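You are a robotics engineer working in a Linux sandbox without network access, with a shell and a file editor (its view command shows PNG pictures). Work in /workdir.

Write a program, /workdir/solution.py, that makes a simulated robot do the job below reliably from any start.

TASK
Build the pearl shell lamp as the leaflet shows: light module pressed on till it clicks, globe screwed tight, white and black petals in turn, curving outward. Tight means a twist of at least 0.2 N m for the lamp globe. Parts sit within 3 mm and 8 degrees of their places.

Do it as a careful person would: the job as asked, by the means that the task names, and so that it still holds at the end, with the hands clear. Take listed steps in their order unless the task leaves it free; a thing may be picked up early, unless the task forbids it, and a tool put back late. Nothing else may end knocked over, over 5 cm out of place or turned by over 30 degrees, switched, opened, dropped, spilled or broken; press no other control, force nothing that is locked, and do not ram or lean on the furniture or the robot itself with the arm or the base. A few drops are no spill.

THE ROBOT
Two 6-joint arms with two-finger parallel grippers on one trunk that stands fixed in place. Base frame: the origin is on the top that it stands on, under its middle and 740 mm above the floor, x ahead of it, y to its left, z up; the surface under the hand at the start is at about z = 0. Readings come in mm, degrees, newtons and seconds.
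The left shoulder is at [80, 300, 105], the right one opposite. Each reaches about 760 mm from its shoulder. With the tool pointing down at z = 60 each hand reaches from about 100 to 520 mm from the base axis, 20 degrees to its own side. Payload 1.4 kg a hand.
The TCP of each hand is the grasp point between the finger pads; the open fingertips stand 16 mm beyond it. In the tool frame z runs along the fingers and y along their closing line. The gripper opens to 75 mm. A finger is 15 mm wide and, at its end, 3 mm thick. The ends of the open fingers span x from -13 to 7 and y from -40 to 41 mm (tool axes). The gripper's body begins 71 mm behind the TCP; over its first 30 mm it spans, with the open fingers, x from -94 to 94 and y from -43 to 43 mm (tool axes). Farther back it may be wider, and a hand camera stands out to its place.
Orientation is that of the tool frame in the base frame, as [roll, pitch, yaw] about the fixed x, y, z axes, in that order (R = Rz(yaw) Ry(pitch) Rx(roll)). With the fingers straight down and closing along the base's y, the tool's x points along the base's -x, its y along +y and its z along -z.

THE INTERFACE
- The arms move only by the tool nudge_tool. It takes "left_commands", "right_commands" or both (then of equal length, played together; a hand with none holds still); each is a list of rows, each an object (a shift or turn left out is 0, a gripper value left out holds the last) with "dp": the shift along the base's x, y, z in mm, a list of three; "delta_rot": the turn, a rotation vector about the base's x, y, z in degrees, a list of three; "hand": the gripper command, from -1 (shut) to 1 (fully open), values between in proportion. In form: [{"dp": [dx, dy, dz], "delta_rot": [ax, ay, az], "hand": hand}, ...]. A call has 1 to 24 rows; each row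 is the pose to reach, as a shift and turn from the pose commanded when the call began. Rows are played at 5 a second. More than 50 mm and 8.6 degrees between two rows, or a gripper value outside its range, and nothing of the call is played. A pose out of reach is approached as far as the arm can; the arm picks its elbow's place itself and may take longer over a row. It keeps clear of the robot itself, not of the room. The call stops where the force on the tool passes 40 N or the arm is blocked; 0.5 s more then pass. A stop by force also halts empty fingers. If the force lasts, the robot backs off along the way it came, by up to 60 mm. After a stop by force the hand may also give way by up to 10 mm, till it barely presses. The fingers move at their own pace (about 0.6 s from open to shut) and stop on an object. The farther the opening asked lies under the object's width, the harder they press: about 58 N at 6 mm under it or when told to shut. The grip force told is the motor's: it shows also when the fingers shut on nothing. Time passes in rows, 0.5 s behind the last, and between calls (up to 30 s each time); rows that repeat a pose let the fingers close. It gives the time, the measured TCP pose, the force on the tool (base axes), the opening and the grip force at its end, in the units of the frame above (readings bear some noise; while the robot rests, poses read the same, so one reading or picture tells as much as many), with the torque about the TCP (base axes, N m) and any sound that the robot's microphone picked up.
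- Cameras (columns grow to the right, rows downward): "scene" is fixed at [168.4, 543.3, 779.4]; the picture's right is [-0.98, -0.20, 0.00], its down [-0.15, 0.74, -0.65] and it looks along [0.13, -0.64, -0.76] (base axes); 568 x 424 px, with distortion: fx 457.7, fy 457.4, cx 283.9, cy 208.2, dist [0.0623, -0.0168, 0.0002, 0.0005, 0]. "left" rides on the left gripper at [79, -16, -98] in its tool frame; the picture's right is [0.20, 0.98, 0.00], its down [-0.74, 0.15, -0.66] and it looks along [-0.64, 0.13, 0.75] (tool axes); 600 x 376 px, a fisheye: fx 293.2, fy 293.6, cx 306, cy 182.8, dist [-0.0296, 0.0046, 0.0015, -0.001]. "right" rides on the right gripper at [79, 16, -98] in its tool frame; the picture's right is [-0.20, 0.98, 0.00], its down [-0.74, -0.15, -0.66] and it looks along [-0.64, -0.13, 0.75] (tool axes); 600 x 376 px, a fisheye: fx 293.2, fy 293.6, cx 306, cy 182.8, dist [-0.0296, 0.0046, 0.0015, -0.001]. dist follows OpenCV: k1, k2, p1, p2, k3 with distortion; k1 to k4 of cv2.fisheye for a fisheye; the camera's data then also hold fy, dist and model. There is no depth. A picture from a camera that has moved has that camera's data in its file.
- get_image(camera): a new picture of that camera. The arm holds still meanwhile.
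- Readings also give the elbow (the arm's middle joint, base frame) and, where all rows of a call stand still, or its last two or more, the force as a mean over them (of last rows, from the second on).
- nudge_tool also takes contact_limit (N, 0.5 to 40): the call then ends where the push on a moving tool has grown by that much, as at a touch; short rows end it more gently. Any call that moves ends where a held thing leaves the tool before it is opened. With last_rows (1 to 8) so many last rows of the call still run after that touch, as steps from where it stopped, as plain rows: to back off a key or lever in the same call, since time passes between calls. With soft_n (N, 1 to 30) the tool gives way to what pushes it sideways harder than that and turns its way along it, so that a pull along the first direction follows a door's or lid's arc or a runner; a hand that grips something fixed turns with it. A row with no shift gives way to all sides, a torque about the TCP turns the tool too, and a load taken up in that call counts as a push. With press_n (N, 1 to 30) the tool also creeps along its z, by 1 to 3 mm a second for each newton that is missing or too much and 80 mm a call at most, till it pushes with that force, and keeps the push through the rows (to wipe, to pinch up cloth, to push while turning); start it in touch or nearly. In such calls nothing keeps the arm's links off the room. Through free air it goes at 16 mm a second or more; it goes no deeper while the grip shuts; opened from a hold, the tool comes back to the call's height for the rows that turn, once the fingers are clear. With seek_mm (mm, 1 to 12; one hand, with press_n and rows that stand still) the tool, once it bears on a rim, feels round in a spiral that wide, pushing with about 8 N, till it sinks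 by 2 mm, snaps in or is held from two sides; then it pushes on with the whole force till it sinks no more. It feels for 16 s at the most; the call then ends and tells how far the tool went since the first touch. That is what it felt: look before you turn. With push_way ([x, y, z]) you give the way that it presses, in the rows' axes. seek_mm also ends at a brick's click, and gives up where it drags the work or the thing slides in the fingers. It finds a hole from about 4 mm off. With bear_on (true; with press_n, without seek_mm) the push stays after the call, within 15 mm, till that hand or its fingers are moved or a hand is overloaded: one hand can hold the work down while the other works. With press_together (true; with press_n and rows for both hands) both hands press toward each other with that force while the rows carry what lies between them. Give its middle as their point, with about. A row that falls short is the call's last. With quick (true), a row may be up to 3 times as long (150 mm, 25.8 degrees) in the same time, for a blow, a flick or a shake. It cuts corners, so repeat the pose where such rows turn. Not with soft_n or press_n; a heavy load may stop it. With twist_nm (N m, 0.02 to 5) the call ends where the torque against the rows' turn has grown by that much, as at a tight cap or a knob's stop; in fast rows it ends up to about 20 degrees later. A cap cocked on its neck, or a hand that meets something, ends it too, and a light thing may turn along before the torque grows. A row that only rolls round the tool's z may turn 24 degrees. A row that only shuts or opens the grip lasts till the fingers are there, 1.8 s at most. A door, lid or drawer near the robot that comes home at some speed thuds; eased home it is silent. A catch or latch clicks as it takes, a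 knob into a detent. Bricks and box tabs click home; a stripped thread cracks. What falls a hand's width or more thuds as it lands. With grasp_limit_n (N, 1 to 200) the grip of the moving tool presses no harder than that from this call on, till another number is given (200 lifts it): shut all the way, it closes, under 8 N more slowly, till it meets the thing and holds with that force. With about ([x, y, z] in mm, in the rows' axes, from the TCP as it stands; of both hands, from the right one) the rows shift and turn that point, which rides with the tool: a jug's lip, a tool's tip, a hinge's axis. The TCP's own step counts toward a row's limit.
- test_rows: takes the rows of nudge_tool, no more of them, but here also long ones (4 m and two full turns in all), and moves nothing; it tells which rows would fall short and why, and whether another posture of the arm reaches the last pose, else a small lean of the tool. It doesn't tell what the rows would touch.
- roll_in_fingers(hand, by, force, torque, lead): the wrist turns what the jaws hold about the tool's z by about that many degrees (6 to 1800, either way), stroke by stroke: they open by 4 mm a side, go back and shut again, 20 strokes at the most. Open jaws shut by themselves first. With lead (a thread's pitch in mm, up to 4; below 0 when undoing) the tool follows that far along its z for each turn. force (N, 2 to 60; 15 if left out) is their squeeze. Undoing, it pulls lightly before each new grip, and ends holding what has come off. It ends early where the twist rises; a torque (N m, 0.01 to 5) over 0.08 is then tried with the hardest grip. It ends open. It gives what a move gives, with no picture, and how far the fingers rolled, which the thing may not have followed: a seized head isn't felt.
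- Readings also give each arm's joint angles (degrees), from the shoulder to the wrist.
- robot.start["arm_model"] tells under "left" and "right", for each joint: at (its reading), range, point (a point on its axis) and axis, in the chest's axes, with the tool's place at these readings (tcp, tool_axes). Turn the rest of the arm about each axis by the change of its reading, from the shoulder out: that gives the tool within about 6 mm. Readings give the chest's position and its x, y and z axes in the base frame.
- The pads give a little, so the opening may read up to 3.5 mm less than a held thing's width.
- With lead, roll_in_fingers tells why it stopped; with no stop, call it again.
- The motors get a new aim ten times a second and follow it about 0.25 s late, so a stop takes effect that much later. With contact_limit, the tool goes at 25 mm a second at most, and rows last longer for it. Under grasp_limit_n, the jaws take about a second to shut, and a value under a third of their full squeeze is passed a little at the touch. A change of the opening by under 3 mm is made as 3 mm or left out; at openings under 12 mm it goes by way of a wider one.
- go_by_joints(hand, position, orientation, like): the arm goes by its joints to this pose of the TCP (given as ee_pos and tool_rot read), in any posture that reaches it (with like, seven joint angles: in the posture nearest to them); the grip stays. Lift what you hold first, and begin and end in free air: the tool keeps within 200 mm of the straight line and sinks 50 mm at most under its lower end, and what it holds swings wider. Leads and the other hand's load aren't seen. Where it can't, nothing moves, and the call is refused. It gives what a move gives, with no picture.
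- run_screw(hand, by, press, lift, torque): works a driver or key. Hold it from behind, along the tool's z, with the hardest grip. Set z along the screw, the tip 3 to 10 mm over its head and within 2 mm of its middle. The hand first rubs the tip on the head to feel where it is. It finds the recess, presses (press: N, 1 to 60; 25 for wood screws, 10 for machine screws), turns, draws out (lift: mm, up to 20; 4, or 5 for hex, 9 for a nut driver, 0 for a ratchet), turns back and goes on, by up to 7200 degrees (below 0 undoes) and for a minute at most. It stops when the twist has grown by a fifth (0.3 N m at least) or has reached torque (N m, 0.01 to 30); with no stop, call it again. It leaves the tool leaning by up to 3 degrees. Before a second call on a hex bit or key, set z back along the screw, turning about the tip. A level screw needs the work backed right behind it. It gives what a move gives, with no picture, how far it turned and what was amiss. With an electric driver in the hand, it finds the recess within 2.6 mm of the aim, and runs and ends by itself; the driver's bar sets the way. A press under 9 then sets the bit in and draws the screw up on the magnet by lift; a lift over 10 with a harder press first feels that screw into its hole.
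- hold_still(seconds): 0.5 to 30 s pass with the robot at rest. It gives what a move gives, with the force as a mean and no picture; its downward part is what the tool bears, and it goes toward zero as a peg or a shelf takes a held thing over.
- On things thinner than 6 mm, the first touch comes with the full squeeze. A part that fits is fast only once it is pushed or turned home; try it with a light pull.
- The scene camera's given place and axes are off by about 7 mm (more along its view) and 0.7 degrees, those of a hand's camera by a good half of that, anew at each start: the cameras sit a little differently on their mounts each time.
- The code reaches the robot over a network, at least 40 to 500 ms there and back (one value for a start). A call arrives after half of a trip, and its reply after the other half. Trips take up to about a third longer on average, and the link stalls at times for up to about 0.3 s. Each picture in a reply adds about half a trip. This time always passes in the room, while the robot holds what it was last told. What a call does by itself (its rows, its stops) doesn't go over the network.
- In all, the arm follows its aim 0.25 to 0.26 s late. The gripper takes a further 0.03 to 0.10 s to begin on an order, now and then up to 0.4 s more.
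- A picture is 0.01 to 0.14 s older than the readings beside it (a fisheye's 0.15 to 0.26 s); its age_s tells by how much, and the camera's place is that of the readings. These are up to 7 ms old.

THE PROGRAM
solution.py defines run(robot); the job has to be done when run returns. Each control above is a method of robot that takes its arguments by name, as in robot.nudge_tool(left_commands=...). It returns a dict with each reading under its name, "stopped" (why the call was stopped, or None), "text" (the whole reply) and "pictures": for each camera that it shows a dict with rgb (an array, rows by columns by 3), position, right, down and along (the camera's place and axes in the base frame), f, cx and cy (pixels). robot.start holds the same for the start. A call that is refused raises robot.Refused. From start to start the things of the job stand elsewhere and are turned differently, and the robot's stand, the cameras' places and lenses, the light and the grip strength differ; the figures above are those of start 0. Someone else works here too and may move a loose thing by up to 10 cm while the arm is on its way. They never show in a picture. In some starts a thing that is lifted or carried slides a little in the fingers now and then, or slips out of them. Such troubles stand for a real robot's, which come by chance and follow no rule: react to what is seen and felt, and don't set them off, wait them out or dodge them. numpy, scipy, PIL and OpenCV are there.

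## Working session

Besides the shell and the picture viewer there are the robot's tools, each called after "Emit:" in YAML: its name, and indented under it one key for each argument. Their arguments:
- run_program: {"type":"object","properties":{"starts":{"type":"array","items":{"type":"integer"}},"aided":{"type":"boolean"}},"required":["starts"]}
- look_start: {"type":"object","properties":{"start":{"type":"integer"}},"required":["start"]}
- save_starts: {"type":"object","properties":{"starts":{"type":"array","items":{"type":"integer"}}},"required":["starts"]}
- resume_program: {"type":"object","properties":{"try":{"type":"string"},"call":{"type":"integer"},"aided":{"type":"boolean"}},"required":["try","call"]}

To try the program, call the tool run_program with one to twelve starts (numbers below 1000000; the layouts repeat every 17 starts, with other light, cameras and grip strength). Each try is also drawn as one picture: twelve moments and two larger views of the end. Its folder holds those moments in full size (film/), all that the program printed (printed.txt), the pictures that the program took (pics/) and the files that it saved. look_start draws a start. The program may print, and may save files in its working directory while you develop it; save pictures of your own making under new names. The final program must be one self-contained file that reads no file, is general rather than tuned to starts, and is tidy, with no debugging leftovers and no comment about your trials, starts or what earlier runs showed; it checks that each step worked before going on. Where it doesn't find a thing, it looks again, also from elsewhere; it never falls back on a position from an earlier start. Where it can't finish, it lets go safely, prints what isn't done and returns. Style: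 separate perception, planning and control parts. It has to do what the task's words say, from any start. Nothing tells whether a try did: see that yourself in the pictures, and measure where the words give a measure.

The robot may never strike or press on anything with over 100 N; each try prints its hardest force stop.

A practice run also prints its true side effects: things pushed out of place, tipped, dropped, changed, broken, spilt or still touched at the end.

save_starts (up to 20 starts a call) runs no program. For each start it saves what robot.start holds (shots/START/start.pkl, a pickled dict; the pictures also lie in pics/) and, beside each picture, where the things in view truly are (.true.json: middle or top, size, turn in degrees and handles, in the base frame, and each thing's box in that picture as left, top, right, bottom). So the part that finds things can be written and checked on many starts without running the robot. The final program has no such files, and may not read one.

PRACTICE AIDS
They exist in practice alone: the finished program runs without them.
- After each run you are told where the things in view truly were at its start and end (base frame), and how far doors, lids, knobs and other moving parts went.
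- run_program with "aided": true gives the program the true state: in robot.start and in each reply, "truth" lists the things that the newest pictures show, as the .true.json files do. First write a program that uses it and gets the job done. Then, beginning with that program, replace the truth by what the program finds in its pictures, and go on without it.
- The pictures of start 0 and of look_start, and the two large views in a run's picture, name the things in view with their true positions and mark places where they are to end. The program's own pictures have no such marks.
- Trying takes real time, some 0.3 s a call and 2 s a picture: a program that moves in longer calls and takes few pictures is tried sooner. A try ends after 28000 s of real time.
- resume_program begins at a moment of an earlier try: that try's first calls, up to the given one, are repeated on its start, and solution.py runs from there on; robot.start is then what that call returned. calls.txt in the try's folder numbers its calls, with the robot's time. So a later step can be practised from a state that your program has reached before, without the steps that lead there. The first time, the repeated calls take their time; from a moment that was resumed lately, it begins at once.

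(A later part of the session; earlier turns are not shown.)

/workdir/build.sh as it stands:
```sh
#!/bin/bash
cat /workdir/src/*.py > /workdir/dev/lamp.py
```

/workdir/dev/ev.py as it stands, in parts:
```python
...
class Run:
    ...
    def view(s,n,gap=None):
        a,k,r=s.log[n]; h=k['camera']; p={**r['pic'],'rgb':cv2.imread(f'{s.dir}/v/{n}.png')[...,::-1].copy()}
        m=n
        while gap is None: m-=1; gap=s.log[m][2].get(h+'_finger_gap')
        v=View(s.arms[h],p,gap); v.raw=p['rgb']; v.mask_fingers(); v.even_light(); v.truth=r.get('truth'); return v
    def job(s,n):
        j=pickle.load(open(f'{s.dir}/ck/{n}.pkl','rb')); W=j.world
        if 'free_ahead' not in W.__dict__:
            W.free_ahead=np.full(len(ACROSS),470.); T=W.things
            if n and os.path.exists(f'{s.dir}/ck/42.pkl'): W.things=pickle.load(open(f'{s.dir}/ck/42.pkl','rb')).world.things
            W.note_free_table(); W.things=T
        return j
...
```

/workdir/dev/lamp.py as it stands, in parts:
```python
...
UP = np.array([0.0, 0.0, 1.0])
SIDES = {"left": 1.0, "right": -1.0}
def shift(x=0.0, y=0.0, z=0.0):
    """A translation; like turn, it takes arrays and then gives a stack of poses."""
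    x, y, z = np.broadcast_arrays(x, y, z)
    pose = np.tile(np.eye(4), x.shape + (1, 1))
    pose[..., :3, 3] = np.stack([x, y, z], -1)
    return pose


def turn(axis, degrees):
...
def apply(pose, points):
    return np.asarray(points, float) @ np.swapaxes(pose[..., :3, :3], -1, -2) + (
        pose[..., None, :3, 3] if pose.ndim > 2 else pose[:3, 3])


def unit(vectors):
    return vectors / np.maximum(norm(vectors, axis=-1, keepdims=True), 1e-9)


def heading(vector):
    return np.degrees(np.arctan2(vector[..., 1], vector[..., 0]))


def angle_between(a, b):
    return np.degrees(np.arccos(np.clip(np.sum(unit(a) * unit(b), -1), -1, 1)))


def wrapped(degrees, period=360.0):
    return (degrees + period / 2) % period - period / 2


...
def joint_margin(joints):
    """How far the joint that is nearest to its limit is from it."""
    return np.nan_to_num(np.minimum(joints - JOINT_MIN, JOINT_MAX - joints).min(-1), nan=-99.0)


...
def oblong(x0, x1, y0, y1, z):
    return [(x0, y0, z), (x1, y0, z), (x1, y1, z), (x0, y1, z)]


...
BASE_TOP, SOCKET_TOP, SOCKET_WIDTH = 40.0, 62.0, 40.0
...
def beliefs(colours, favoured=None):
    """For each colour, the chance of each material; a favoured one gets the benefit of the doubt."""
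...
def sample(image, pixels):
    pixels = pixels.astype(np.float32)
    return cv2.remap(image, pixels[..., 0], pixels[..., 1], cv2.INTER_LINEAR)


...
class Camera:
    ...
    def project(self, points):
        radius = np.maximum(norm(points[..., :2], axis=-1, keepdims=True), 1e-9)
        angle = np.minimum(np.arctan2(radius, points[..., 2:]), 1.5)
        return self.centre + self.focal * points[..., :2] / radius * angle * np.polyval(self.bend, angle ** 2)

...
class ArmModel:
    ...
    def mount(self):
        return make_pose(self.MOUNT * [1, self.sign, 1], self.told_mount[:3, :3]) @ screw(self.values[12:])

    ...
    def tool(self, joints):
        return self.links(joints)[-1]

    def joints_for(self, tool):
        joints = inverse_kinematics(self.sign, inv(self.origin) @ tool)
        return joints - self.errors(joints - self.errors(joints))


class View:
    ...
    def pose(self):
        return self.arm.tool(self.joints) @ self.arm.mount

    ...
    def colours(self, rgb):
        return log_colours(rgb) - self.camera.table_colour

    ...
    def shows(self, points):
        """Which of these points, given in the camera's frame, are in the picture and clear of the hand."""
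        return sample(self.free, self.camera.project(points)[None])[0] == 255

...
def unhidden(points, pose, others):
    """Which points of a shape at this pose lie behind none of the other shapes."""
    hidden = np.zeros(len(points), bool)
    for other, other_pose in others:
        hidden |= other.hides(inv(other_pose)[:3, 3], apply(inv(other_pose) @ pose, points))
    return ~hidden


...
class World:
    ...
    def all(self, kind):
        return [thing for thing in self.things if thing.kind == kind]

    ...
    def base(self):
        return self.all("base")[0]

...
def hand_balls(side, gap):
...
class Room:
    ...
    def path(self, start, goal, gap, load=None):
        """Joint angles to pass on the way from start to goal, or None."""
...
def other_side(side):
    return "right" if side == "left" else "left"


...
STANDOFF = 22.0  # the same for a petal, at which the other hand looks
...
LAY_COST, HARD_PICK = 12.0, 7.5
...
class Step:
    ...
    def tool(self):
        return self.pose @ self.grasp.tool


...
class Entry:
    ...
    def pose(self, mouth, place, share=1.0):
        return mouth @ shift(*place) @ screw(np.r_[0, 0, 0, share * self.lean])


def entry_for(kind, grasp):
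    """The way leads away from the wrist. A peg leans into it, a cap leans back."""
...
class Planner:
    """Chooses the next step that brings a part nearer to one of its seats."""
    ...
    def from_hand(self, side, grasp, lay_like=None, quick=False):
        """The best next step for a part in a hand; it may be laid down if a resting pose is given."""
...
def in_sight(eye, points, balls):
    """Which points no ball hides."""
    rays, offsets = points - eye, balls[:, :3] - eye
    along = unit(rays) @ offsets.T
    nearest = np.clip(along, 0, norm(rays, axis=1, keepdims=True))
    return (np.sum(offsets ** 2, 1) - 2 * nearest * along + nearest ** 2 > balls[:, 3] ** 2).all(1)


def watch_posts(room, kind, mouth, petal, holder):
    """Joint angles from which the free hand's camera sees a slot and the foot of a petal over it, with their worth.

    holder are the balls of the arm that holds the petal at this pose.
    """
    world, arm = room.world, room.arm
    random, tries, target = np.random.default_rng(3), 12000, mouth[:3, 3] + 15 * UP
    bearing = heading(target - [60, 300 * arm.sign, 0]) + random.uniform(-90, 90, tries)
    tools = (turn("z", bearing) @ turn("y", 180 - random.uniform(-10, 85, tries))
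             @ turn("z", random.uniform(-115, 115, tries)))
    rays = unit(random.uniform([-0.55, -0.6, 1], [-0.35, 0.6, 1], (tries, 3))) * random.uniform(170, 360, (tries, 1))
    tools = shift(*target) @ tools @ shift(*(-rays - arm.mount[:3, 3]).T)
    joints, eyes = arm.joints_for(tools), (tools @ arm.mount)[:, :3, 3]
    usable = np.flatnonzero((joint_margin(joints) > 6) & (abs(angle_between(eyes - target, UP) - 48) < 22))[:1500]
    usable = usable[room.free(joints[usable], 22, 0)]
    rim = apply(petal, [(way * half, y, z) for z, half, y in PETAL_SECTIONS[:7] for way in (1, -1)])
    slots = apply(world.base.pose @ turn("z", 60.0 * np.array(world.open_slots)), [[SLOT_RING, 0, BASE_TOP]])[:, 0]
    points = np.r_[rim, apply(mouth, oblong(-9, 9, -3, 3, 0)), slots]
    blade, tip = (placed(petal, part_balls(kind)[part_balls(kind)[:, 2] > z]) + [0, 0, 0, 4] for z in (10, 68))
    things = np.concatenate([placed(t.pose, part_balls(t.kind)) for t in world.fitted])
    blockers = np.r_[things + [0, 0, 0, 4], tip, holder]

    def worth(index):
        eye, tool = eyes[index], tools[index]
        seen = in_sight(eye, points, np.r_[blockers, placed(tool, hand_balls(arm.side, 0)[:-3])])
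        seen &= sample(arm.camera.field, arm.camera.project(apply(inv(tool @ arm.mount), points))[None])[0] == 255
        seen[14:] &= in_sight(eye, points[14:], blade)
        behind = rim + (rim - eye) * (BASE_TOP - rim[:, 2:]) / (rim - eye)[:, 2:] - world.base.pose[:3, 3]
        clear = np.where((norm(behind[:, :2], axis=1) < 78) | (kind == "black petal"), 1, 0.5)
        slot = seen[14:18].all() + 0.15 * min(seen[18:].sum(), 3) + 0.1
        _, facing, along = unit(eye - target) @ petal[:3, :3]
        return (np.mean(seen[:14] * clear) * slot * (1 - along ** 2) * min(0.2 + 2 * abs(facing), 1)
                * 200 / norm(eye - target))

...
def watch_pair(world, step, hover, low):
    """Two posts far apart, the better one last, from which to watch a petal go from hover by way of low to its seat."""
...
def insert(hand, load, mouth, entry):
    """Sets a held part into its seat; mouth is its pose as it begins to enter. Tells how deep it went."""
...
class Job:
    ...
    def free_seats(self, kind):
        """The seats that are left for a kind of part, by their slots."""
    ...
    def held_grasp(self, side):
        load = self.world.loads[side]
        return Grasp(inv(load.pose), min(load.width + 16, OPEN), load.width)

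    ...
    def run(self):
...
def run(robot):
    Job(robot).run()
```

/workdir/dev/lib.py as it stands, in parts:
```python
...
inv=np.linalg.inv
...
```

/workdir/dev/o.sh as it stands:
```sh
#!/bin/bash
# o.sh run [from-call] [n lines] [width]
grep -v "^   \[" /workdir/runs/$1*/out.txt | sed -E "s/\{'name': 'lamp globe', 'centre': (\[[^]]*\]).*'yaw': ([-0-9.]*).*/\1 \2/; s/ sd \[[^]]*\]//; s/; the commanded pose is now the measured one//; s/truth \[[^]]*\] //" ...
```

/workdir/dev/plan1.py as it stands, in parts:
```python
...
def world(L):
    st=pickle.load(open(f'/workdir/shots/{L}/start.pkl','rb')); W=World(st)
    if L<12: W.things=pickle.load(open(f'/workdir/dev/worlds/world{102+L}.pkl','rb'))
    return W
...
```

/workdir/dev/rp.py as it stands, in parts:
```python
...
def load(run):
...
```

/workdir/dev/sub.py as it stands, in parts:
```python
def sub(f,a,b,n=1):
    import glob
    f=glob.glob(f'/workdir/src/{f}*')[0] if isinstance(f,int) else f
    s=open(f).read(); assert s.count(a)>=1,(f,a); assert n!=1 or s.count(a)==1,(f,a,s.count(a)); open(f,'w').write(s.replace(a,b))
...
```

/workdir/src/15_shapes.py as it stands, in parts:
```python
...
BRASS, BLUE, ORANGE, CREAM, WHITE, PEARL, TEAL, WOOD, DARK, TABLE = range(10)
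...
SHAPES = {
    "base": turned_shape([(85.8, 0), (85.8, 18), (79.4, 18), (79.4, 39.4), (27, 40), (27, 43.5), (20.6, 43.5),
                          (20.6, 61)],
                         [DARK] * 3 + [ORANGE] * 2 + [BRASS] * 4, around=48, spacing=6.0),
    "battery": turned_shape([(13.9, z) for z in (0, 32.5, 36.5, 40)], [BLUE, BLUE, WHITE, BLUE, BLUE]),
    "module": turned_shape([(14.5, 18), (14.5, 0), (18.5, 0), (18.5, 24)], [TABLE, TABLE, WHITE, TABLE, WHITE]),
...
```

```bash
cd /workdir; dev/o.sh 062_start416 720 48 150;  dev/o.sh 062_start416 1150 34 150
```

```text
[720 1338s] FITP right cost 5.6 [448.5 232.2 26. ] az -16 down 77.
[725 1350s]   lamp True slots 1 seen 0.18 m 0.88 tilt 0 err [ 0.5 1.6 -0.7] dtilt 0.3
[729 1360s]  m91  eye 133/33/216 s0.86  at 9.4,2.0,22.4 r 13,-8,-2 st 4.0,1.0,0.9 Fz 2 err [-0.5 1.4 1.7] dtilt 1.4
[731 1362s]  m89    at 3.6,0.8,9.8 r 20,-15,0 st 0.5,0.5,-0.0 Fz -2 
[736 1370s]   lamp True slots 1 seen 0.47 m 0.85 tilt 0 err [ 2.8 0.6 -1.8] dtilt 0.5
[736 1370s]  m69 h8 eye -134/37/275 s0.70  at 4.2,1.3,9.1 r 19,-15,-1 st 0.6,0.5,-0.8 Fz -1 err [-0.1 -0.2 1.2] dtilt 2.2
[738 1372s]  m71 h8  go 3.7,11.0,6.6 at 2.7,10.6,6.6 r 20,-14,-1 st -0.8,-0.5,-0.0 Fz -1 
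[740 1375s]  m66 h8  go 3.7,11.0,-7.3 at 0.7,11.4,1.0 r 19,-14,-0 st 0.7,1.0,0.2 Fz 7 
[741 1377s]   raise 0.2 of 1.4
[743 1378s]  m67 h8  go 3.7,1.3,6.6 at 8.1,2.9,7.0 r 20,-17,1 st 5.2,0.9,2.0 Fz 1 
[745 1380s]  m65 h8  go 3.7,1.3,6.6 at 6.4,2.1,6.7 r 20,-15,-0 st 0.5,0.2,0.1 Fz -0 
[747 1383s]  m69 h8  go 3.7,0.8,-7.3 at 1.6,3.4,5.5 r 20,-16,1 st 5.2,1.7,3.3 Fz 8 
[749 1385s]  m64 h8  go 3.7,0.3,6.6 at 9.1,0.3,9.2 r 20,-18,1 st 5.8,0.8,2.8 Fz -1 
[751 1387s]  m54 h8  go 3.7,0.3,6.6 at 5.4,-0.7,3.8 r 19,-16,0 st 0.6,-0.4,-0.2 Fz 2 
[753 1390s]  m62 h8  go 3.7,-0.2,-7.3 at 1.2,0.6,0.1 r 20,-14,-0 st 0.9,0.8,-0.2 Fz 5 
[755 1394s]  m74   go 0.2,0.1,-6.6 at 1.0,-0.1,-1.3 r 7,-14,0 st 1.1,0.1,2.0 Fz 1 
[758 1397s]  m84   go -3.5,-0.1,-7.6 at 0.9,-0.4,-0.3 r 6,-16,1 st 2.3,0.5,3.9 Fz 4 
[761 1400s]  m79   go -3.6,-0.4,-6.6 at 0.8,-0.7,-0.7 r 6,-16,1 st 3.5,1.1,3.2 Fz 7 
[764 1404s]  m79   go -3.7,-0.7,-7.0 at 0.6,-0.5,-1.3 r 6,-15,0 st 3.2,0.9,3.0 Fz 5 
[767 1407s]  m75   go -3.9,-0.5,-7.5 at 0.3,-0.4,-1.6 r 6,-16,1 st 3.8,1.2,2.9 Fz 4 
[770 1410s]  m78   go -4.0,-0.4,-7.8 at -0.4,-0.1,-1.9 r 6,-15,0 st 3.7,1.2,2.4 Fz 5 
[772 1414s]  m83   go -2.2,-0.1,-13.2 at -2.8,1.2,-3.2 r -0,-3,1 st 2.3,-0.3,1.8 Fz 3 
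[774 1416s]  m86   go -3.7,0.7,-14.6 at -1.9,-0.1,-2.9 r -1,-3,2 st 4.3,0.3,4.1 Fz 7 
[774 1416s]   planted 2.9
[777 1421s]  m69 h8  go 3.7,11.0,6.6 at 6.4,1.0,0.7 r 16,-15,-2 st -1.6,-1.0,-1.3 Fz -7 
[779 1423s]  m61 h8  go 3.7,11.0,6.6 at 2.8,3.1,-1.0 r 18,-15,-0 st -4.5,-1.2,-2.5 Fz -5 
[781 1425s]  m49 h8  go 3.7,11.0,-7.8 at 2.1,3.4,-1.4 r 19,-15,2 st 0.5,0.2,1.1 Fz 0 
[783 1428s]  m49 h8  go 3.7,11.0,-11.8 at 0.6,4.0,-2.1 r 19,-14,2 st 1.0,0.7,1.5 Fz 6 
[784 1430s]   raise 2.0 of 4.0
[786 1431s]  m64 h8  go 3.7,1.3,6.6 at 9.6,5.9,10.7 r 21,-18,2 st 8.8,1.4,3.4 Fz 0 
[788 1433s]  m70   go 3.7,1.3,6.6 at 2.4,6.3,9.3 r 22,-15,1 st 0.4,0.4,0.2 Fz 1 
[790 1436s]  m73   go 3.7,0.8,-7.8 at -4.4,8.6,7.7 r 22,-12,-1 st 0.1,1.3,1.9 Fz 6 
[792 1438s]  m64 h8  go 3.7,0.3,6.6 at 0.1,5.0,9.1 r 22,-14,-0 st 0.4,0.6,0.0 Fz -4 
[794 1440s]  m65 h8  go 3.7,0.3,6.6 at 1.8,3.4,9.1 r 21,-15,-0 st 0.2,0.0,0.3 Fz -3 
[796 1444s]  m65 h8  go 3.7,-0.2,-7.8 at -2.1,4.0,8.2 r 21,-13,-0 st -0.2,1.0,2.6 Fz 5 
[798 1446s]  m62 h8  go 5.2,2.3,6.6 at 1.8,2.9,8.4 r 20,-14,-0 st -0.8,-0.9,-0.4 Fz -2 
[800 1448s]  m63 h8  go 5.2,2.3,6.6 at 5.7,1.6,7.8 r 20,-15,0 st -1.1,-0.6,0.1 Fz -1 
[802 1451s]  m72 h8  go 5.2,1.8,-7.8 at 1.2,2.9,5.1 r 21,-14,-0 st 1.3,2.2,1.2 Fz 6 
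[804 1453s]  m53 h8  go 3.7,-0.5,6.6 at 10.2,-0.8,10.0 r 20,-19,1 st 6.5,0.9,3.0 Fz -2 
[806 1455s]  m64 h8  go 3.7,-0.5,6.6 at 5.4,-0.8,8.4 r 20,-16,0 st 0.9,0.2,0.6 Fz 1 
[808 1458s]  m59 h8  go 3.7,-1.0,-7.8 at 1.3,1.7,3.7 r 20,-14,-1 st 1.8,2.9,0.1 Fz 7 
[810 1460s]  m56 h8  go 6.2,0.9,6.6 at 7.3,-0.5,5.3 r 20,-16,0 st 1.5,-0.1,0.4 Fz -3 
[812 1463s]  m61 h8  go 6.2,0.4,-7.8 at 10.7,-0.3,2.8 r 20,-21,2 st 6.8,0.3,2.2 Fz 5 
[812 1463s]   planted 0.
Trying again: the black petal has not gone in well.
[815 1469s] PASS cost 19.9 [378.1 79.1 156.8]
[825 1490s]   take tilt 128 err [ 1. 2. -0.1] dtilt -0.5
[828 1496s]   gap 15.1 slip [-0.3 -0. 1.2 0. 0. 0. ]
[1153 2047s]   lamp True slots 1 seen 0.23 m 0.87 tilt 0 err [-1.4 3.5 2.2] dtilt 0.6
[1157 2056s]  m90 h8 eye 135/32/274 s0.89  at -1.7,6.6,17.4 r 10,-9,0 st -7.6,7.1,-1.1 Fz 2 err [10.4 6.4 -2.7] dtilt -0.6
[1160 2060s]  m81    at 1.5,-2.5,11.3 r 21,-15,1 st -2.2,-3.3,0.4 Fz -2 
[1164 2068s]   lamp True slots 1 seen 0.41 m 0.75 tilt 0 err [ 2. 0.2 -1.1] dtilt 0.4
[1164 2068s]  m64 h8 eye -136/36/283 s0.69  at -1.2,-5.1,13.2 r 22,-16,2 st -2.7,-2.6,1.9 Fz 0 err [ 5.4 13.6 0.8] dtilt 1.9
[1166 2070s]  m62 h8  go 3.7,11.0,6.6 at 4.6,8.7,4.3 r 20,-15,1 st -0.6,-0.7,-0.3 Fz 1 
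[1168 2072s]  m51 h8  go 3.7,11.0,6.6 at 4.8,10.4,4.4 r 20,-15,0 st 0.5,0.4,-0.2 Fz 0 
[1170 2075s]  m60 h8  go 3.7,11.0,-8.3 at -1.1,12.1,2.1 r 20,-13,0 st 0.1,0.8,1.2 Fz 6 
[1171 2076s]   raise 0.1 of 0.4
[1173 2078s]  m66 h8  go 3.7,1.3,6.6 at 3.1,4.2,8.3 r 20,-15,0 st 0.8,0.8,0.0 Fz -0 
[1175 2080s]  m68 h8  go 3.7,1.3,6.6 at 3.5,2.5,7.1 r 20,-15,0 st 0.4,0.4,0.2 Fz -0 
[1177 2083s]  m65 h8  go 3.7,0.8,-8.3 at 1.2,1.2,-1.4 r 20,-14,-0 st -0.2,0.4,1.3 Fz 8 
[1179 2086s]  m65 h8  go 0.2,0.7,-9.0 at 0.7,0.8,-4.1 r 7,-14,-0 st -0.3,-0.2,1.0 Fz 0 
[1181 2090s]  m78   go -1.6,0.5,-16.5 at -0.5,0.6,-12.2 r -0,-1,0 st -0.2,-0.0,0.4 Fz 3 
[1181 2090s]   planted 12.2
[1185 2096s]   lamp True slots 0 seen 0.40 m 0.86 tilt 0 err [ 2.7 1.3 -2. ] dtilt 0.1
[1185 2096s]   fitted black petal [ 3. 2.4 0.3 -2.4 1.4 -2.5] seen 0.82 m 0.88 tilt 4 err [ 3.5 14.5 1. ] dtilt -4.0
The lamp is built.
[1188 2106s] END cpu 146
```

```bash
cd /workdir; cat src/30_room.py | sed -n 60,194p; grep -n "base" src/15_shapes.py; cat dev/sub.py
```

```text
    """An arm's joints, the gap of its fingers, and the balls of what it holds, in the tool's frame."""

    joints: np.ndarray
    gap: float = OPEN
    load: np.ndarray = field(default_factory=lambda: np.zeros((0, 4)))


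def arm_balls(arm, posture):
    """The balls of the upper arm, of the rest of the arm, and of the hand with its load."""
    *links, tool = arm.links(posture.joints)
    upper, *lower = (placed(link, balls) for link, balls in zip(links, ARM_BALLS))
    return upper, np.concatenate(lower, -2), placed(tool, np.r_[hand_balls(arm.side, round(posture.gap)), posture.load])


class Room:
    """The free space of one arm among the things and beside the other arm."""

    def __init__(self, world, side, things, other=None):
        self.world, self.side, self.arm = world, side, world.arms[side]
        self.cloud = cKDTree(np.concatenate([[0 * UP]] + [apply(thing.pose, thing.shape.skin) for thing in things]))
        self.height = self.cloud.maxes[2]
        upper, lower, hand = arm_balls(world.arms[other_side(side)], other or Posture(PARKED))
        self.other = np.concatenate([upper, lower, hand], -2).reshape(-1, 4)
        self.bodies = np.r_[BODY_BALLS, np.concatenate([upper, lower + BERTH, hand], -2).reshape(-1, 4)]

    def gaps(self, joints, gap, load=None):
        """For each row of joint angles, how far the arm keeps from the table, the leaflet, the things and the robot."""
        posture = Posture(joints, gap) if load is None else Posture(joints, gap, load)
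        upper, lower, hand = arm_balls(self.arm, posture)
        balls = np.concatenate([upper, lower, hand], 1)
        x, y, z, radius = np.moveaxis(balls, -1, 0)
        table = z - radius + 3 * (radius < 3)
        ahead = np.interp(y, ACROSS, self.world.free_ahead) - x
        leaflet = np.where(z - radius < 290, (ahead + LEAFLET_LEAN * z) * 0.8 - radius, FAR)
        things = np.full(z.shape, FAR)
        for chosen, size in ((radius < 8, 8), (radius >= 8, 45)):
            chosen &= z - radius < self.height + FAR
            things[chosen] = self.cloud.query(balls[chosen][:, :3], distance_upper_bound=FAR + size)[0] - radius[chosen]
        balls = balls[:, upper.shape[1]:]
        near = cdist(self.bodies[:, :3], balls[:, [0, 5, 7, 8, -1], :3].reshape(-1, 3)).min(1) < 330
        bodies = gap_between(balls, self.bodies[near]) if near.any() else np.full(len(joints), FAR)
        own = norm(hand[:, :, None, :3] - upper[:, None, :, :3], axis=-1) - hand[:, :, None, 3] - upper[:, None, :, 3]
        barred = cdist(joints, self.world.barred[self.side]).min(1, initial=FAR)
        berth = gap_between(np.concatenate([upper, lower + BERTH], 1), self.other)
        gaps = np.c_[table.min(1), leaflet.min(1), things.min(1), bodies, own.min((1, 2)), barred, berth]
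        return np.minimum(gaps, FAR)

    def clearance(self, joints, gap, load=None):
        return self.gaps(joints, gap, load).min(1)

    def free(self, joints, least, gap, load=None):
        """Which of many rows of joint angles leave this much clearance."""
        chunks = [self.clearance(joints[first:first + 50], gap, load) for first in range(0, len(joints), 50)]
        return np.concatenate([[], *chunks]) > least

    def wariness(self, joints):
        """A cost for each row of joint angles that grows with the steps that have failed near it."""
        return 2 * np.nan_to_num(np.exp(-(cdist(joints, self.world.mishaps[self.side]) / 15) ** 2)).sum(1)

    def costs(self, stations, least=0.0):
        """The cost of each candidate that has to pass all stations, each of tool poses and a gap.

        It rises steeply before the joints' limits, the stretched arm and the least clearance.
        """
        joints = [self.arm.joints_for(tools) for tools, _ in stations]
        margin = np.min([joint_margin(q) for q in joints], 0)
        elbow = np.nan_to_num(np.min([q[:, 2] for q in joints], 0))
        room = np.where((margin > 1.5) & (elbow > 21), FAR, -np.inf)
        for q, (_, gaps) in zip(joints, stations):
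            gaps = np.broadcast_to(gaps, room.shape)
            for gap in np.unique(gaps):
                chosen = (gaps == gap) & (room > least)
                if chosen.any():
                    room[chosen] = np.minimum(room[chosen], self.clearance(q[chosen], gap))
        cost = (np.interp(margin, (1.5, 4, 8, 16, 40), (12, 3, 1, 0.5, 0.2))
                + np.interp(room - least, (0, 2, 3, 5, 10, 30), (16, 6, 3, 1.5, 0.7, 0.2))
                + np.interp(elbow, (21, 28, 40, 55), (12, 3, 1, 0))
                + np.max([self.wariness(q) for q in joints], 0))
        return np.where(room > least, cost, np.inf)

    def path(self, start, goal, gap, load=None):
        """Joint angles to pass on the way from start to goal, or None."""
        ends = np.array([start, goal])
        tools = self.arm.tool(ends)
        nodes = [ends, self.arm.joints_for(tools @ shift(z=-50))]
        nodes += [self.arm.joints_for(shift(z=rise) @ tools) for rise in (40, 90, 160)]
        for posture in ([-25, 95, 70, 90], [-10, 70, 75, 90], [-50, 110, 60, 90]):
            nodes.append(np.c_[ends[:, 0], [posture] * 2, ends[:, 5]])
        random = np.random.default_rng(0)
        for extra, care in ((0, 1 / 8), (0, 1 / 25), (40, 1 / 25), (150, 1 / 25)):
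            nodes.append(start + random.random((extra, 1)) * (goal - start) + random.normal(0, 25, (extra, 6)))
            points = np.concatenate(nodes)
            points = np.r_[ends, points[2:][joint_margin(points[2:]) > 3]]
            gaps = self.gaps(points, gap, load)
            room = np.maximum(gaps.min(1, keepdims=True), np.minimum(gaps, 4))
            usable = (gaps.min(1) > 8) | (np.arange(len(points)) < 2)
            way = self.shortest_way(points[usable], room[usable], partial(self.passable, gap, load, care))
            if way is not None:
                return way
        return None

    @staticmethod
    def shortest_way(points, room, passable):
        queue, reached = [(0.0, 0.0, 0, [])], set()
        lengths = cdist(points * JOINT_WEIGHTS, points * JOINT_WEIGHTS) + 5
        for _ in range(600):
            if not queue:
                break
            _, length, node, way = heapq.heappop(queue)
            if node in reached or way and not passable(points[[way[-1], node]], room[[way[-1], node]]):
                continue
            if node == 1:
                return points[way[1:] + [1]]
            reached.add(node)
            for onward in set(range(len(points))) - reached:
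                total = length + lengths[node, onward]
                heapq.heappush(queue, (total + lengths[onward, 1] * (onward != 1), total, onward, way + [node]))
        return None

    def passable(self, gap, load, care, ends, room):
        """Whether a straight move of the joints keeps well clear; from tight ends, what is asked grows with care."""
        travel = 7 * norm((ends[1] - ends[0]) * JOINT_WEIGHTS)
        share = np.linspace(0, 1, int(travel / 20) + 3)[1:-1, None]
        needed = np.minimum(room[0] + share * travel * care, room[1] + (1 - share) * travel * care) - 1
        joints = ends[0] + share * (ends[1] - ends[0])
        return all((self.gaps(joints[k::3], gap, load) > np.minimum(needed[k::3], 20)).all()
                   for k in (1, 0, 2) if len(share) > k)


def other_side(side):
    return "right" if side == "left" else "left"


def nearer_first(point):
    return sorted(SIDES, key=lambda side: -SIDES[side] * point[1])
125:    "base": turned_shape([(85.8, 0), (85.8, 18), (79.4, 18), (79.4, 39.4), (27, 40), (27, 43.5), (20.6, 43.5),
def sub(f,a,b,n=1):
    import glob
    f=glob.glob(f'/workdir/src/{f}*')[0] if isinstance(f,int) else f
    s=open(f).read(); assert s.count(a)>=1,(f,a); assert n!=1 or s.count(a)==1,(f,a,s.count(a)); open(f,'w').write(s.replace(a,b))
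def cut(f,a,b,new):
    """replace from start of a up to (not including) b"""
    import glob
    f=glob.glob(f'/workdir/src/{f}*')[0] if isinstance(f,int) else f
    s=open(f).read(); assert s.count(a)==1,(f,a,s.count(a)); i=s.index(a); j=s.index(b,i+1) if b else len(s); open(f,'w').write(s[:i]+new+s[j:])
```

```bash
cd /workdir; cat > dev/wp.py <<'E'
from ev import *
import lamp
def case(run,n):
    R=Run(run); j=R.job(n); W=j.world; side=[s for s in SIDES if W.loads[s]][0]; load=W.loads[side]
    seats=[(seat,LAY_COST/2*(slot!=j.slot)) for slot,seat in j.free_seats(load.kind).items()]
    step=Planner(W,load.kind,seats).from_hand(side,j.held_grasp(side),j.rested)
    entry=entry_for(load.kind,step.grasp); mouth=step.pose@shift(z=14)
    hover,low=entry.pose(mouth,entry.landing+STANDOFF*UP,.5),entry.pose(mouth,entry.landing+10*UP)
    got=[]; f=lamp.watch_posts
    def g(*a): r=f(*a); got.append(r); return r
    lamp.watch_posts=g; t=time.time(); posts=lamp.watch_pair(W,step,hover,low); t=time.time()-t; lamp.watch_posts=f
    arm=W.arms[other_side(side)]; out=[]
    for q in posts:
        cam=arm.tool(q)@arm.mount; d=(inv(mouth)@cam)[:3,3]
        rim=apply(W.base.pose@turn('z',np.arange(0,360,15.)),[[80,0,40]])[:,0]
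        inf=(sample(arm.camera.field,arm.camera.project(apply(inv(cam),rim))[None])[0]==255).mean()
        w=got[0][2][norm(got[0][0]-q,axis=1).argmin()]; px=arm.camera.project(apply(inv(cam),mouth[:3,3]))
        out.append('%4.0f/%.0f/%.0f w%.2f rim%.2f px%3.0f,%3.0f'%(wrapped(heading(d)-90),90-angle_between(d,UP),norm(d),w,inf,*px))
    print(run[-3:],n,load.kind[0],'N',len(got[0][0]),' | '.join(out),'%.1fs'%t,flush=True)
for a in '417:649 417:856 416:720 416:553 415:551 418:340 420:336 413:250 414:398 419:354 422:330 412:419 423:565'.split():
    r,n=a.split(':'); case('062_start'+r,int(n))
E
dev/py wp.py 2>&1 | tail -14
cat > /tmp/e1.py <<'E'
import sys; sys.path.insert(0,'/workdir/dev')
from sub import *
sub(35,"""    random, tries, target = np.random.default_rng(3), 12000, mouth[:3, 3] + 15 * UP""","""    random, tries, target = np.random.default_rng(3), 30000, mouth[:3, 3] + 15 * UP""")
sub(35,"""    rays = unit(random.uniform([-0.55, -0.6, 1], [-0.35, 0.6, 1], (tries, 3))) * random.uniform(170, 360, (tries, 1))
    tools = shift(*target) @ tools @ shift(*(-rays - arm.mount[:3, 3]).T)
    joints, eyes = arm.joints_for(tools), (tools @ arm.mount)[:, :3, 3]
    usable = np.flatnonzero((joint_margin(joints) > 6) & (abs(angle_between(eyes - target, UP) - 48) < 22))[:1500]
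""","""    rays = unit(random.uniform([-1.1, -0.9, 1], [-0.35, 0.9, 1], (tries, 3))) * random.uniform(170, 360, (tries, 1))
    tools = shift(*target) @ tools @ shift(*(-rays - arm.mount[:3, 3]).T)
    joints, eyes = arm.joints_for(tools), (tools @ arm.mount)[:, :3, 3]
    usable = np.flatnonzero((joint_margin(joints) > 6) & (abs(angle_between(eyes - target, UP) - 48) < 22)
                            & in_sight(arm.mount[:3, 3], arm.mount[:3, 3] + rays, hand_balls(arm.side, 0)[:-3]))[:2500]
""")
sub(35,"""    points = np.r_[rim, apply(mouth, oblong(-9, 9, -3, 3, 0)), slots]
""","""    edge = apply(world.base.pose @ turn("z", np.arange(0, 360, 20.0)), [[80, 0, BASE_TOP]])[:, 0]
    points = np.r_[rim, apply(mouth, oblong(-9, 9, -3, 3, 0)), edge, slots]
""")
sub(35,"""        slot = seen[14:18].all() + 0.15 * min(seen[18:].sum(), 3) + 0.1
""","""        slot = (seen[14:18].all() + 0.15 * min(seen[36:].sum(), 3) + 0.1) * min(seen[18:36].mean() / 0.45, 1)
""")
E
python3 /tmp/e1.py; ./build.sh; dev/py wp.py 2>&1 | tail -14
```

```text
417 649 b N 409 -131/39/264 w0.41 rim1.00 px377, 83 |   76/27/229 w0.74 rim0.58 px142, 40 0.9s
417 856 b N 413   79/32/249 w0.31 rim0.67 px155, 55 | -130/39/264 w0.41 rim1.00 px377, 83 0.9s
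416 720 b N 358  132/32/216 w0.32 rim0.46 px160, 81 | -132/37/272 w0.35 rim1.00 px170, 87 0.9s
416 553 b N 416  134/30/293 w0.44 rim1.00 px207,129 |  126/41/253 w0.47 rim1.00 px233,124 0.6s
415 551 w N 247 -123/26/242 w0.26 rim0.83 px399, 97 |  -76/25/234 w0.57 rim1.00 px283,101 0.8s
418 340 w N 315  133/33/217 w0.32 rim0.83 px452, 81 |  -89/31/190 w0.33 rim0.38 px443, 44 0.8s
420 336 w N 326   91/42/282 w0.33 rim1.00 px425, 67 |  118/27/296 w0.38 rim1.00 px450, 47 0.9s
413 250 w N 588 -126/24/331 w0.27 rim1.00 px401,123 |   81/32/291 w0.39 rim1.00 px180, 75 0.9s
414 398 w N 317   77/49/328 w0.66 rim1.00 px371, 75 |   75/26/205 w0.70 rim1.00 px274, 86 0.8s
419 354 w N 114  -82/24/333 w0.28 rim1.00 px199, 76 | -119/24/314 w0.35 rim1.00 px379,122 0.8s
422 330 w N 466 -129/29/229 w0.27 rim0.75 px186, 42 |  -85/28/225 w0.38 rim1.00 px310,110 0.7s
412 419 w N 233  133/30/266 w0.20 rim0.75 px379, 52 | -130/25/328 w0.21 rim0.71 px481, 69 0.8s
423 565 b N 305 -137/26/284 w0.22 rim0.79 px466, 79 |  128/40/281 w0.48 rim1.00 px312, 67 0.8s
417 649 b N 609 -134/40/262 w0.36 rim1.00 px367, 95 |   75/27/244 w0.47 rim0.58 px113, 60 1.5s
417 856 b N 607   78/29/237 w0.34 rim0.67 px136, 94 | -134/40/262 w0.36 rim1.00 px367, 95 1.4s
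416 720 b N 543  132/36/245 w0.22 rim0.83 px142, 86 | -133/33/317 w0.34 rim1.00 px261,142 1.5s
416 553 b N 667   90/33/364 w0.12 rim1.00 px374,157 |  133/37/231 w0.48 rim0.92 px469, 52 1.1s
415 551 w N 350 -131/29/278 w0.19 rim1.00 px356,154 |  -75/31/236 w0.65 rim1.00 px115,156 1.5s
418 340 w N 464 -129/24/231 w0.33 rim1.00 px384, 77 |  -66/42/304 w0.47 rim0.75 px487,159 1.5s
420 336 w N 482   85/37/353 w0.39 rim1.00 px364,152 |  121/27/245 w0.44 rim1.00 px503, 63 1.6s
413 250 w N 875  129/24/257 w0.29 rim0.67 px143,145 |   80/37/263 w0.38 rim0.67 px142, 45 1.6s
414 398 w N 489  122/24/248 w0.49 rim1.00 px502, 64 |   73/33/275 w0.73 rim1.00 px439,132 1.5s
419 354 w N 194  123/25/277 w0.16 rim0.42 px109, 57 | -110/24/270 w0.36 rim1.00 px428,163 1.5s
422 330 w N 795 -128/26/244 w0.28 rim1.00 px117,105 |  -86/32/211 w0.39 rim1.00 px271,115 1.5s
412 419 w N 358  130/28/295 w0.21 rim1.00 px432,100 | -127/23/297 w0.31 rim0.79 px465,144 1.6s
423 565 b N 440 -133/31/253 w0.26 rim0.58 px498,120 |  135/28/284 w0.45 rim1.00 px498,150 1.6s
```

```bash
cd /workdir; cat > /tmp/e2.py <<'E'
import sys; sys.path.insert(0,'/workdir/dev')
from sub import *
sub(35,"np.random.default_rng(3), 30000,","np.random.default_rng(3), 20000,")
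sub(35,"random.uniform([-1.1, -0.9, 1], [-0.35, 0.9, 1], (tries, 3))","random.uniform([-0.55, -0.6, 1], [-0.35, 0.6, 1], (tries, 3))")
sub(35,"""    usable = np.flatnonzero((joint_margin(joints) > 6) & (abs(angle_between(eyes - target, UP) - 48) < 22)
                            & in_sight(arm.mount[:3, 3], arm.mount[:3, 3] + rays, hand_balls(arm.side, 0)[:-3]))[:2500]
""","""    usable = np.flatnonzero((joint_margin(joints) > 6) & (abs(angle_between(eyes - target, UP) - 48) < 22))[:2500]
""")
E
python3 /tmp/e2.py; ./build.sh; dev/py ev.py 2 062_start418:350,410,442,463,466,469 2>&1 | tail -3
```

```text
(no output)
```

View /workdir/view/a.png

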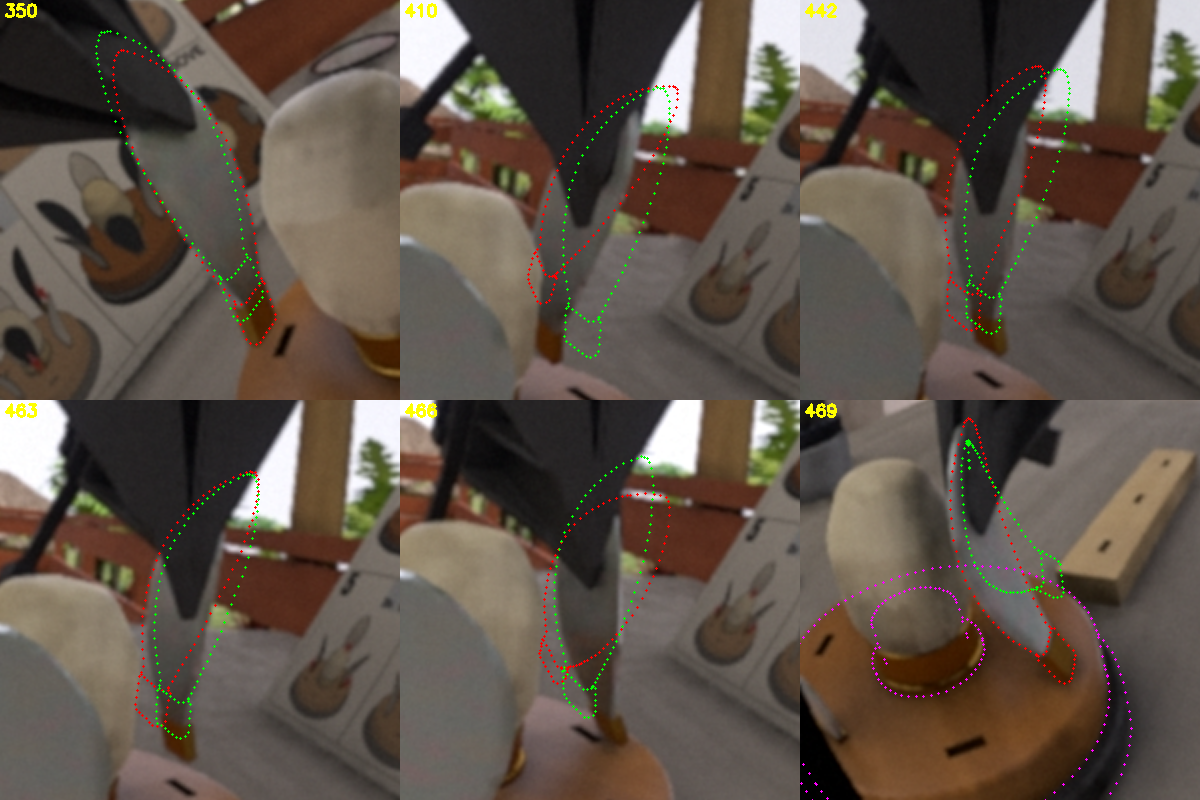

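```bash
cd /workdir; sed -n 60,135p src/15_shapes.py; cat > dev/tb.py <<'E'
from ev import *
S=SHAPES['white petal']
def tabshift(v,T,others):
    P=np.array([(x,0,z) for x in (-5,0,5) for z in (2,5,8,11,14)],float)
    vis=unhidden(P,T,others)&v.shows(apply(T,P))
    if vis.sum()<8: return None
    G=np.array([(x,y,0) for x in np.arange(-16,17,1.5) for y in np.arange(-16,17,1.5)]); G=np.r_[np.zeros((1,3)),G]
    ray=unit(T[:3,3]); G=G-np.outer(G@ray,ray)
    px=v.camera.project(apply(T,P[vis])[None]+G[:,None]); b=beliefs(v.colours(sample(v.rgb,px)))[...,BRASS].mean(1)
    k=(b*np.exp(-(norm(G,axis=1)/25)**2)).argmax(); return G[k],b[0],b[k]
if __name__=='__main__':
  B=[]
  for d in sorted(glob.glob('/workdir/runs/062_*')):
    R=Run(os.path.basename(d)); out=[]
    for e in R.ev:
        if not e.get('follow'): continue
        v=R.view(e['n']); r=tabshift(v,inv(e['camera'])@e['after'].pose,e['others'])
        if r is None: continue
        B.append((norm(r[0]),r[1],r[2]))
        if norm(r[0])>3.5 and r[2]>r[1]+.25: out.append('%d%s:%.0f(%.0f>%.0f)'%(e['n'],e['after'].kind[0],norm(r[0]),100*r[1],100*r[2]))
    print(d[-3:],' '.join(out),flush=True)
  B=np.array(B); print(len(B),np.percentile(B[:,1],[5,10,25,50,75]))
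E
dev/py tb.py 2>&1 | tail -14
```

```text
        Gives the points, the steps along the edge, the way out of the material, and the material.
        """
        faces = self.edge_faces
        front = self.facing(eye)[faces]
        border = front.all(1) & (self.materials[faces[:, 0]] != self.materials[faces[:, 1]])
        chosen = (front[:, 0] != front[:, 1]) | border
        faces, front, border = faces[chosen], front[chosen], border[chosen]
        first = np.where(border, self.materials[faces[:, 0]] < self.materials[faces[:, 1]], front[:, 0])
        inner, outer = np.where(first, faces.T, faces.T[::-1])
        points, steps = self.edge_points[chosen], self.edge_steps[chosen]
        away = np.where(border[:, None], self.centres[outer] - self.centres[inner],
                        self.normals[inner] + self.normals[outer])
        outward = unit(np.cross(steps, points - eye))
        outward *= np.sign(np.sum(outward * away, 1))[:, None]
        seen = ~self.hides(eye, points + 0.3 * outward) & (self.materials[inner] != TABLE)
        return points[seen], steps[seen], outward[seen], self.materials[inner][seen]


BRASS, BLUE, ORANGE, CREAM, WHITE, PEARL, TEAL, WOOD, DARK, TABLE = range(10)


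def turned_shape(profile, materials, around=32, spacing=3.0):
    """A body of revolution about z from (radius, height) pairs."""
    angles = np.arange(around) * 2 * np.pi / around
    return Shape([np.c_[r * np.cos(angles), r * np.sin(angles), np.full(around, z)] for r, z in profile],
                 materials, spacing)


def oblong(x0, x1, y0, y1, z):
    return [(x0, y0, z), (x1, y0, z), (x1, y1, z), (x0, y1, z)]


PETAL_SECTIONS = np.array([  # height above the tab's end, half width, offset toward the hollow side
    [16.2, 8.2, 0.1], [22.3, 11.0, 0.2], [28.3, 13.6, 0.4], [34.4, 15.9, 1.1], [40.4, 17.8, 2.1],
    [46.4, 19.2, 3.4], [52.6, 20.2, 5.0], [59.0, 20.8, 6.9], [65.3, 20.9, 9.3], [71.6, 20.3, 12.2],
    [77.9, 18.5, 15.4], [84.4, 15.7, 19.1], [90.3, 11.5, 23.3], [93.3, 8.7, 25.8], [95.7, 5.8, 27.6],
    [98.1, 1.6, 29.4]])
FINGER_SECTIONS = np.array([  # tool z; x of back and front; y of inner back, inner front, outer front, outer back
    [-65.0, -98.0, 6.5, 3.0, -1.0, 27.0, 14.0], [-40.0, -58.0, 6.2, 3.4, -0.8, 19.3, 10.0],
    [-10.7, -29.0, 5.7, 0.9, 1.1, 7.7, 6.0], [4.7, -17.3, 5.8, 0.6, -0.2, 5.1, 4.0],
    [16.0, -5.4, 5.7, 0.3, 0.3, 3.0, 3.0]])


def petal_shape(material):
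    """z runs from the end of the brass tab to the tip, y points to the hollow side."""
    def ring(z, half, y, edge, middle):
        return [(-half, y - edge, z), (0, y - middle, z), (half, y - edge, z),
                (half, y + edge, z), (0, y + middle, z), (-half, y + edge, z)]

    tab = [ring(z, 7.7, 0, 2.4, 2.4) for z in (0, 15.8)]
    blade = [ring(z, half, y, 0.3, min(1.7, half / 2)) for z, half, y in PETAL_SECTIONS]
    return Shape(tab + blade, [BRASS] * 2 + [material] * (len(blade) + 1))


def finger_shapes(gap):
    rings = np.array([[(back, a, z), (front, b, z), (front, c, z), (back, d, z)]
                      for z, back, front, a, b, c, d in FINGER_SECTIONS]) + [0, gap / 2, 0]
    return [Shape(r, [DARK] * 6) for r in (rings, rings[:, ::-1] * [1, -1, 1])]


BASE_TOP, SOCKET_TOP, SOCKET_WIDTH = 40.0, 62.0, 40.0
SLOT_RING, SLOT_AREA, TAB_DEPTH = 60.0, 81.6, 14.0
LIGHT_RING, LIGHT_HEIGHT = 9.9, 24.5
SHAPES = {
    "base": turned_shape([(85.8, 0), (85.8, 18), (79.4, 18), (79.4, 39.4), (27, 40), (27, 43.5), (20.6, 43.5),
                          (20.6, 61)],
                         [DARK] * 3 + [ORANGE] * 2 + [BRASS] * 4, around=48, spacing=6.0),
    "battery": turned_shape([(13.9, z) for z in (0, 32.5, 36.5, 40)], [BLUE, BLUE, WHITE, BLUE, BLUE]),
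    "module": turned_shape([(14.5, 18), (14.5, 0), (18.5, 0), (18.5, 24)], [TABLE, TABLE, WHITE, TABLE, WHITE]),
    "globe": turned_shape([(24.5, 0), (24.5, 14), (27.8, 20), (29.2, 26), (29.2, 54), (26, 62), (21.7, 70), (16, 75),
                           (1, 78)], [BRASS] * 2 + [CREAM] * 8),
    "white petal": petal_shape(PEARL),
    "black petal": petal_shape(TEAL),
    "rack": Shape([oblong(-110, 110, -20, 20, z) for z in (0, 18)], [WOOD] * 3, spacing=5.0),
}
412 275w:4(29>57) 277w:4(36>65) 284w:4(34>65) 286w:4(35>61) 288w:6(29>56)
413 275w:5(31>66) 281w:4(42>68) 307w:4(36>64)
414 406w:4(31>62) 408w:5(44>74) 513w:4(64>90)
415 439w:4(63>88) 444w:4(63>89) 580w:5(51>84) 584w:6(24>53) 587w:6(20>55) 590w:6(21>56) 598w:11(2>27)
416 
417 593b:4(47>73) 600b:7(58>86) 604b:5(45>74) 672b:4(17>63) 676b:6(47>75) 716b:5(59>84) 739b:5(13>49) 741b:5(16>51) 743b:7(0>52) 745b:8(1>59) 748b:6(3>39) 754b:15(8>47) 756b:12(10>55) 810b:5(14>74) 864b:7(12>47)
418 265w:5(33>76) 361w:6(27>67) 363w:5(20>61) 365w:6(28>66) 368w:6(32>67) 370w:4(40>65) 377w:4(34>60) 379w:6(28>68) 384w:5(37>62) 386w:7(21>53) 388w:8(33>71) 392w:6(29>64) 394w:5(37>62) 396w:6(45>76) 413w:14(1>80) 423w:5(3>32) 425w:11(7>35) 430w:6(7>38) 442w:15(0>80) 445w:15(0>65) 463w:17(0>78) 750b:4(50>79) 752b:5(43>69)
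419 617b:7(62>94) 626b:5(60>93)
420 343w:5(60>86) 425w:4(41>86) 427w:4(46>85) 447w:4(50>78) 702b:6(31>70)
421 466w:4(40>73)
422 346w:4(27>71) 348w:7(35>68) 351w:5(42>81) 353w:5(38>70) 355w:5(45>82) 357w:5(36>80) 359w:4(48>76) 361w:7(39>73) 365w:5(38>77) 369w:5(35>77) 372w:7(27>67) 374w:4(40>69) 379w:5(34>65) 583b:6(53>96)
423 432w:4(65>92) 491w:4(12>66) 494w:5(2>79) 506w:4(62>93)
1310 [0.34 0.47 0.74 0.89 0.97]
```

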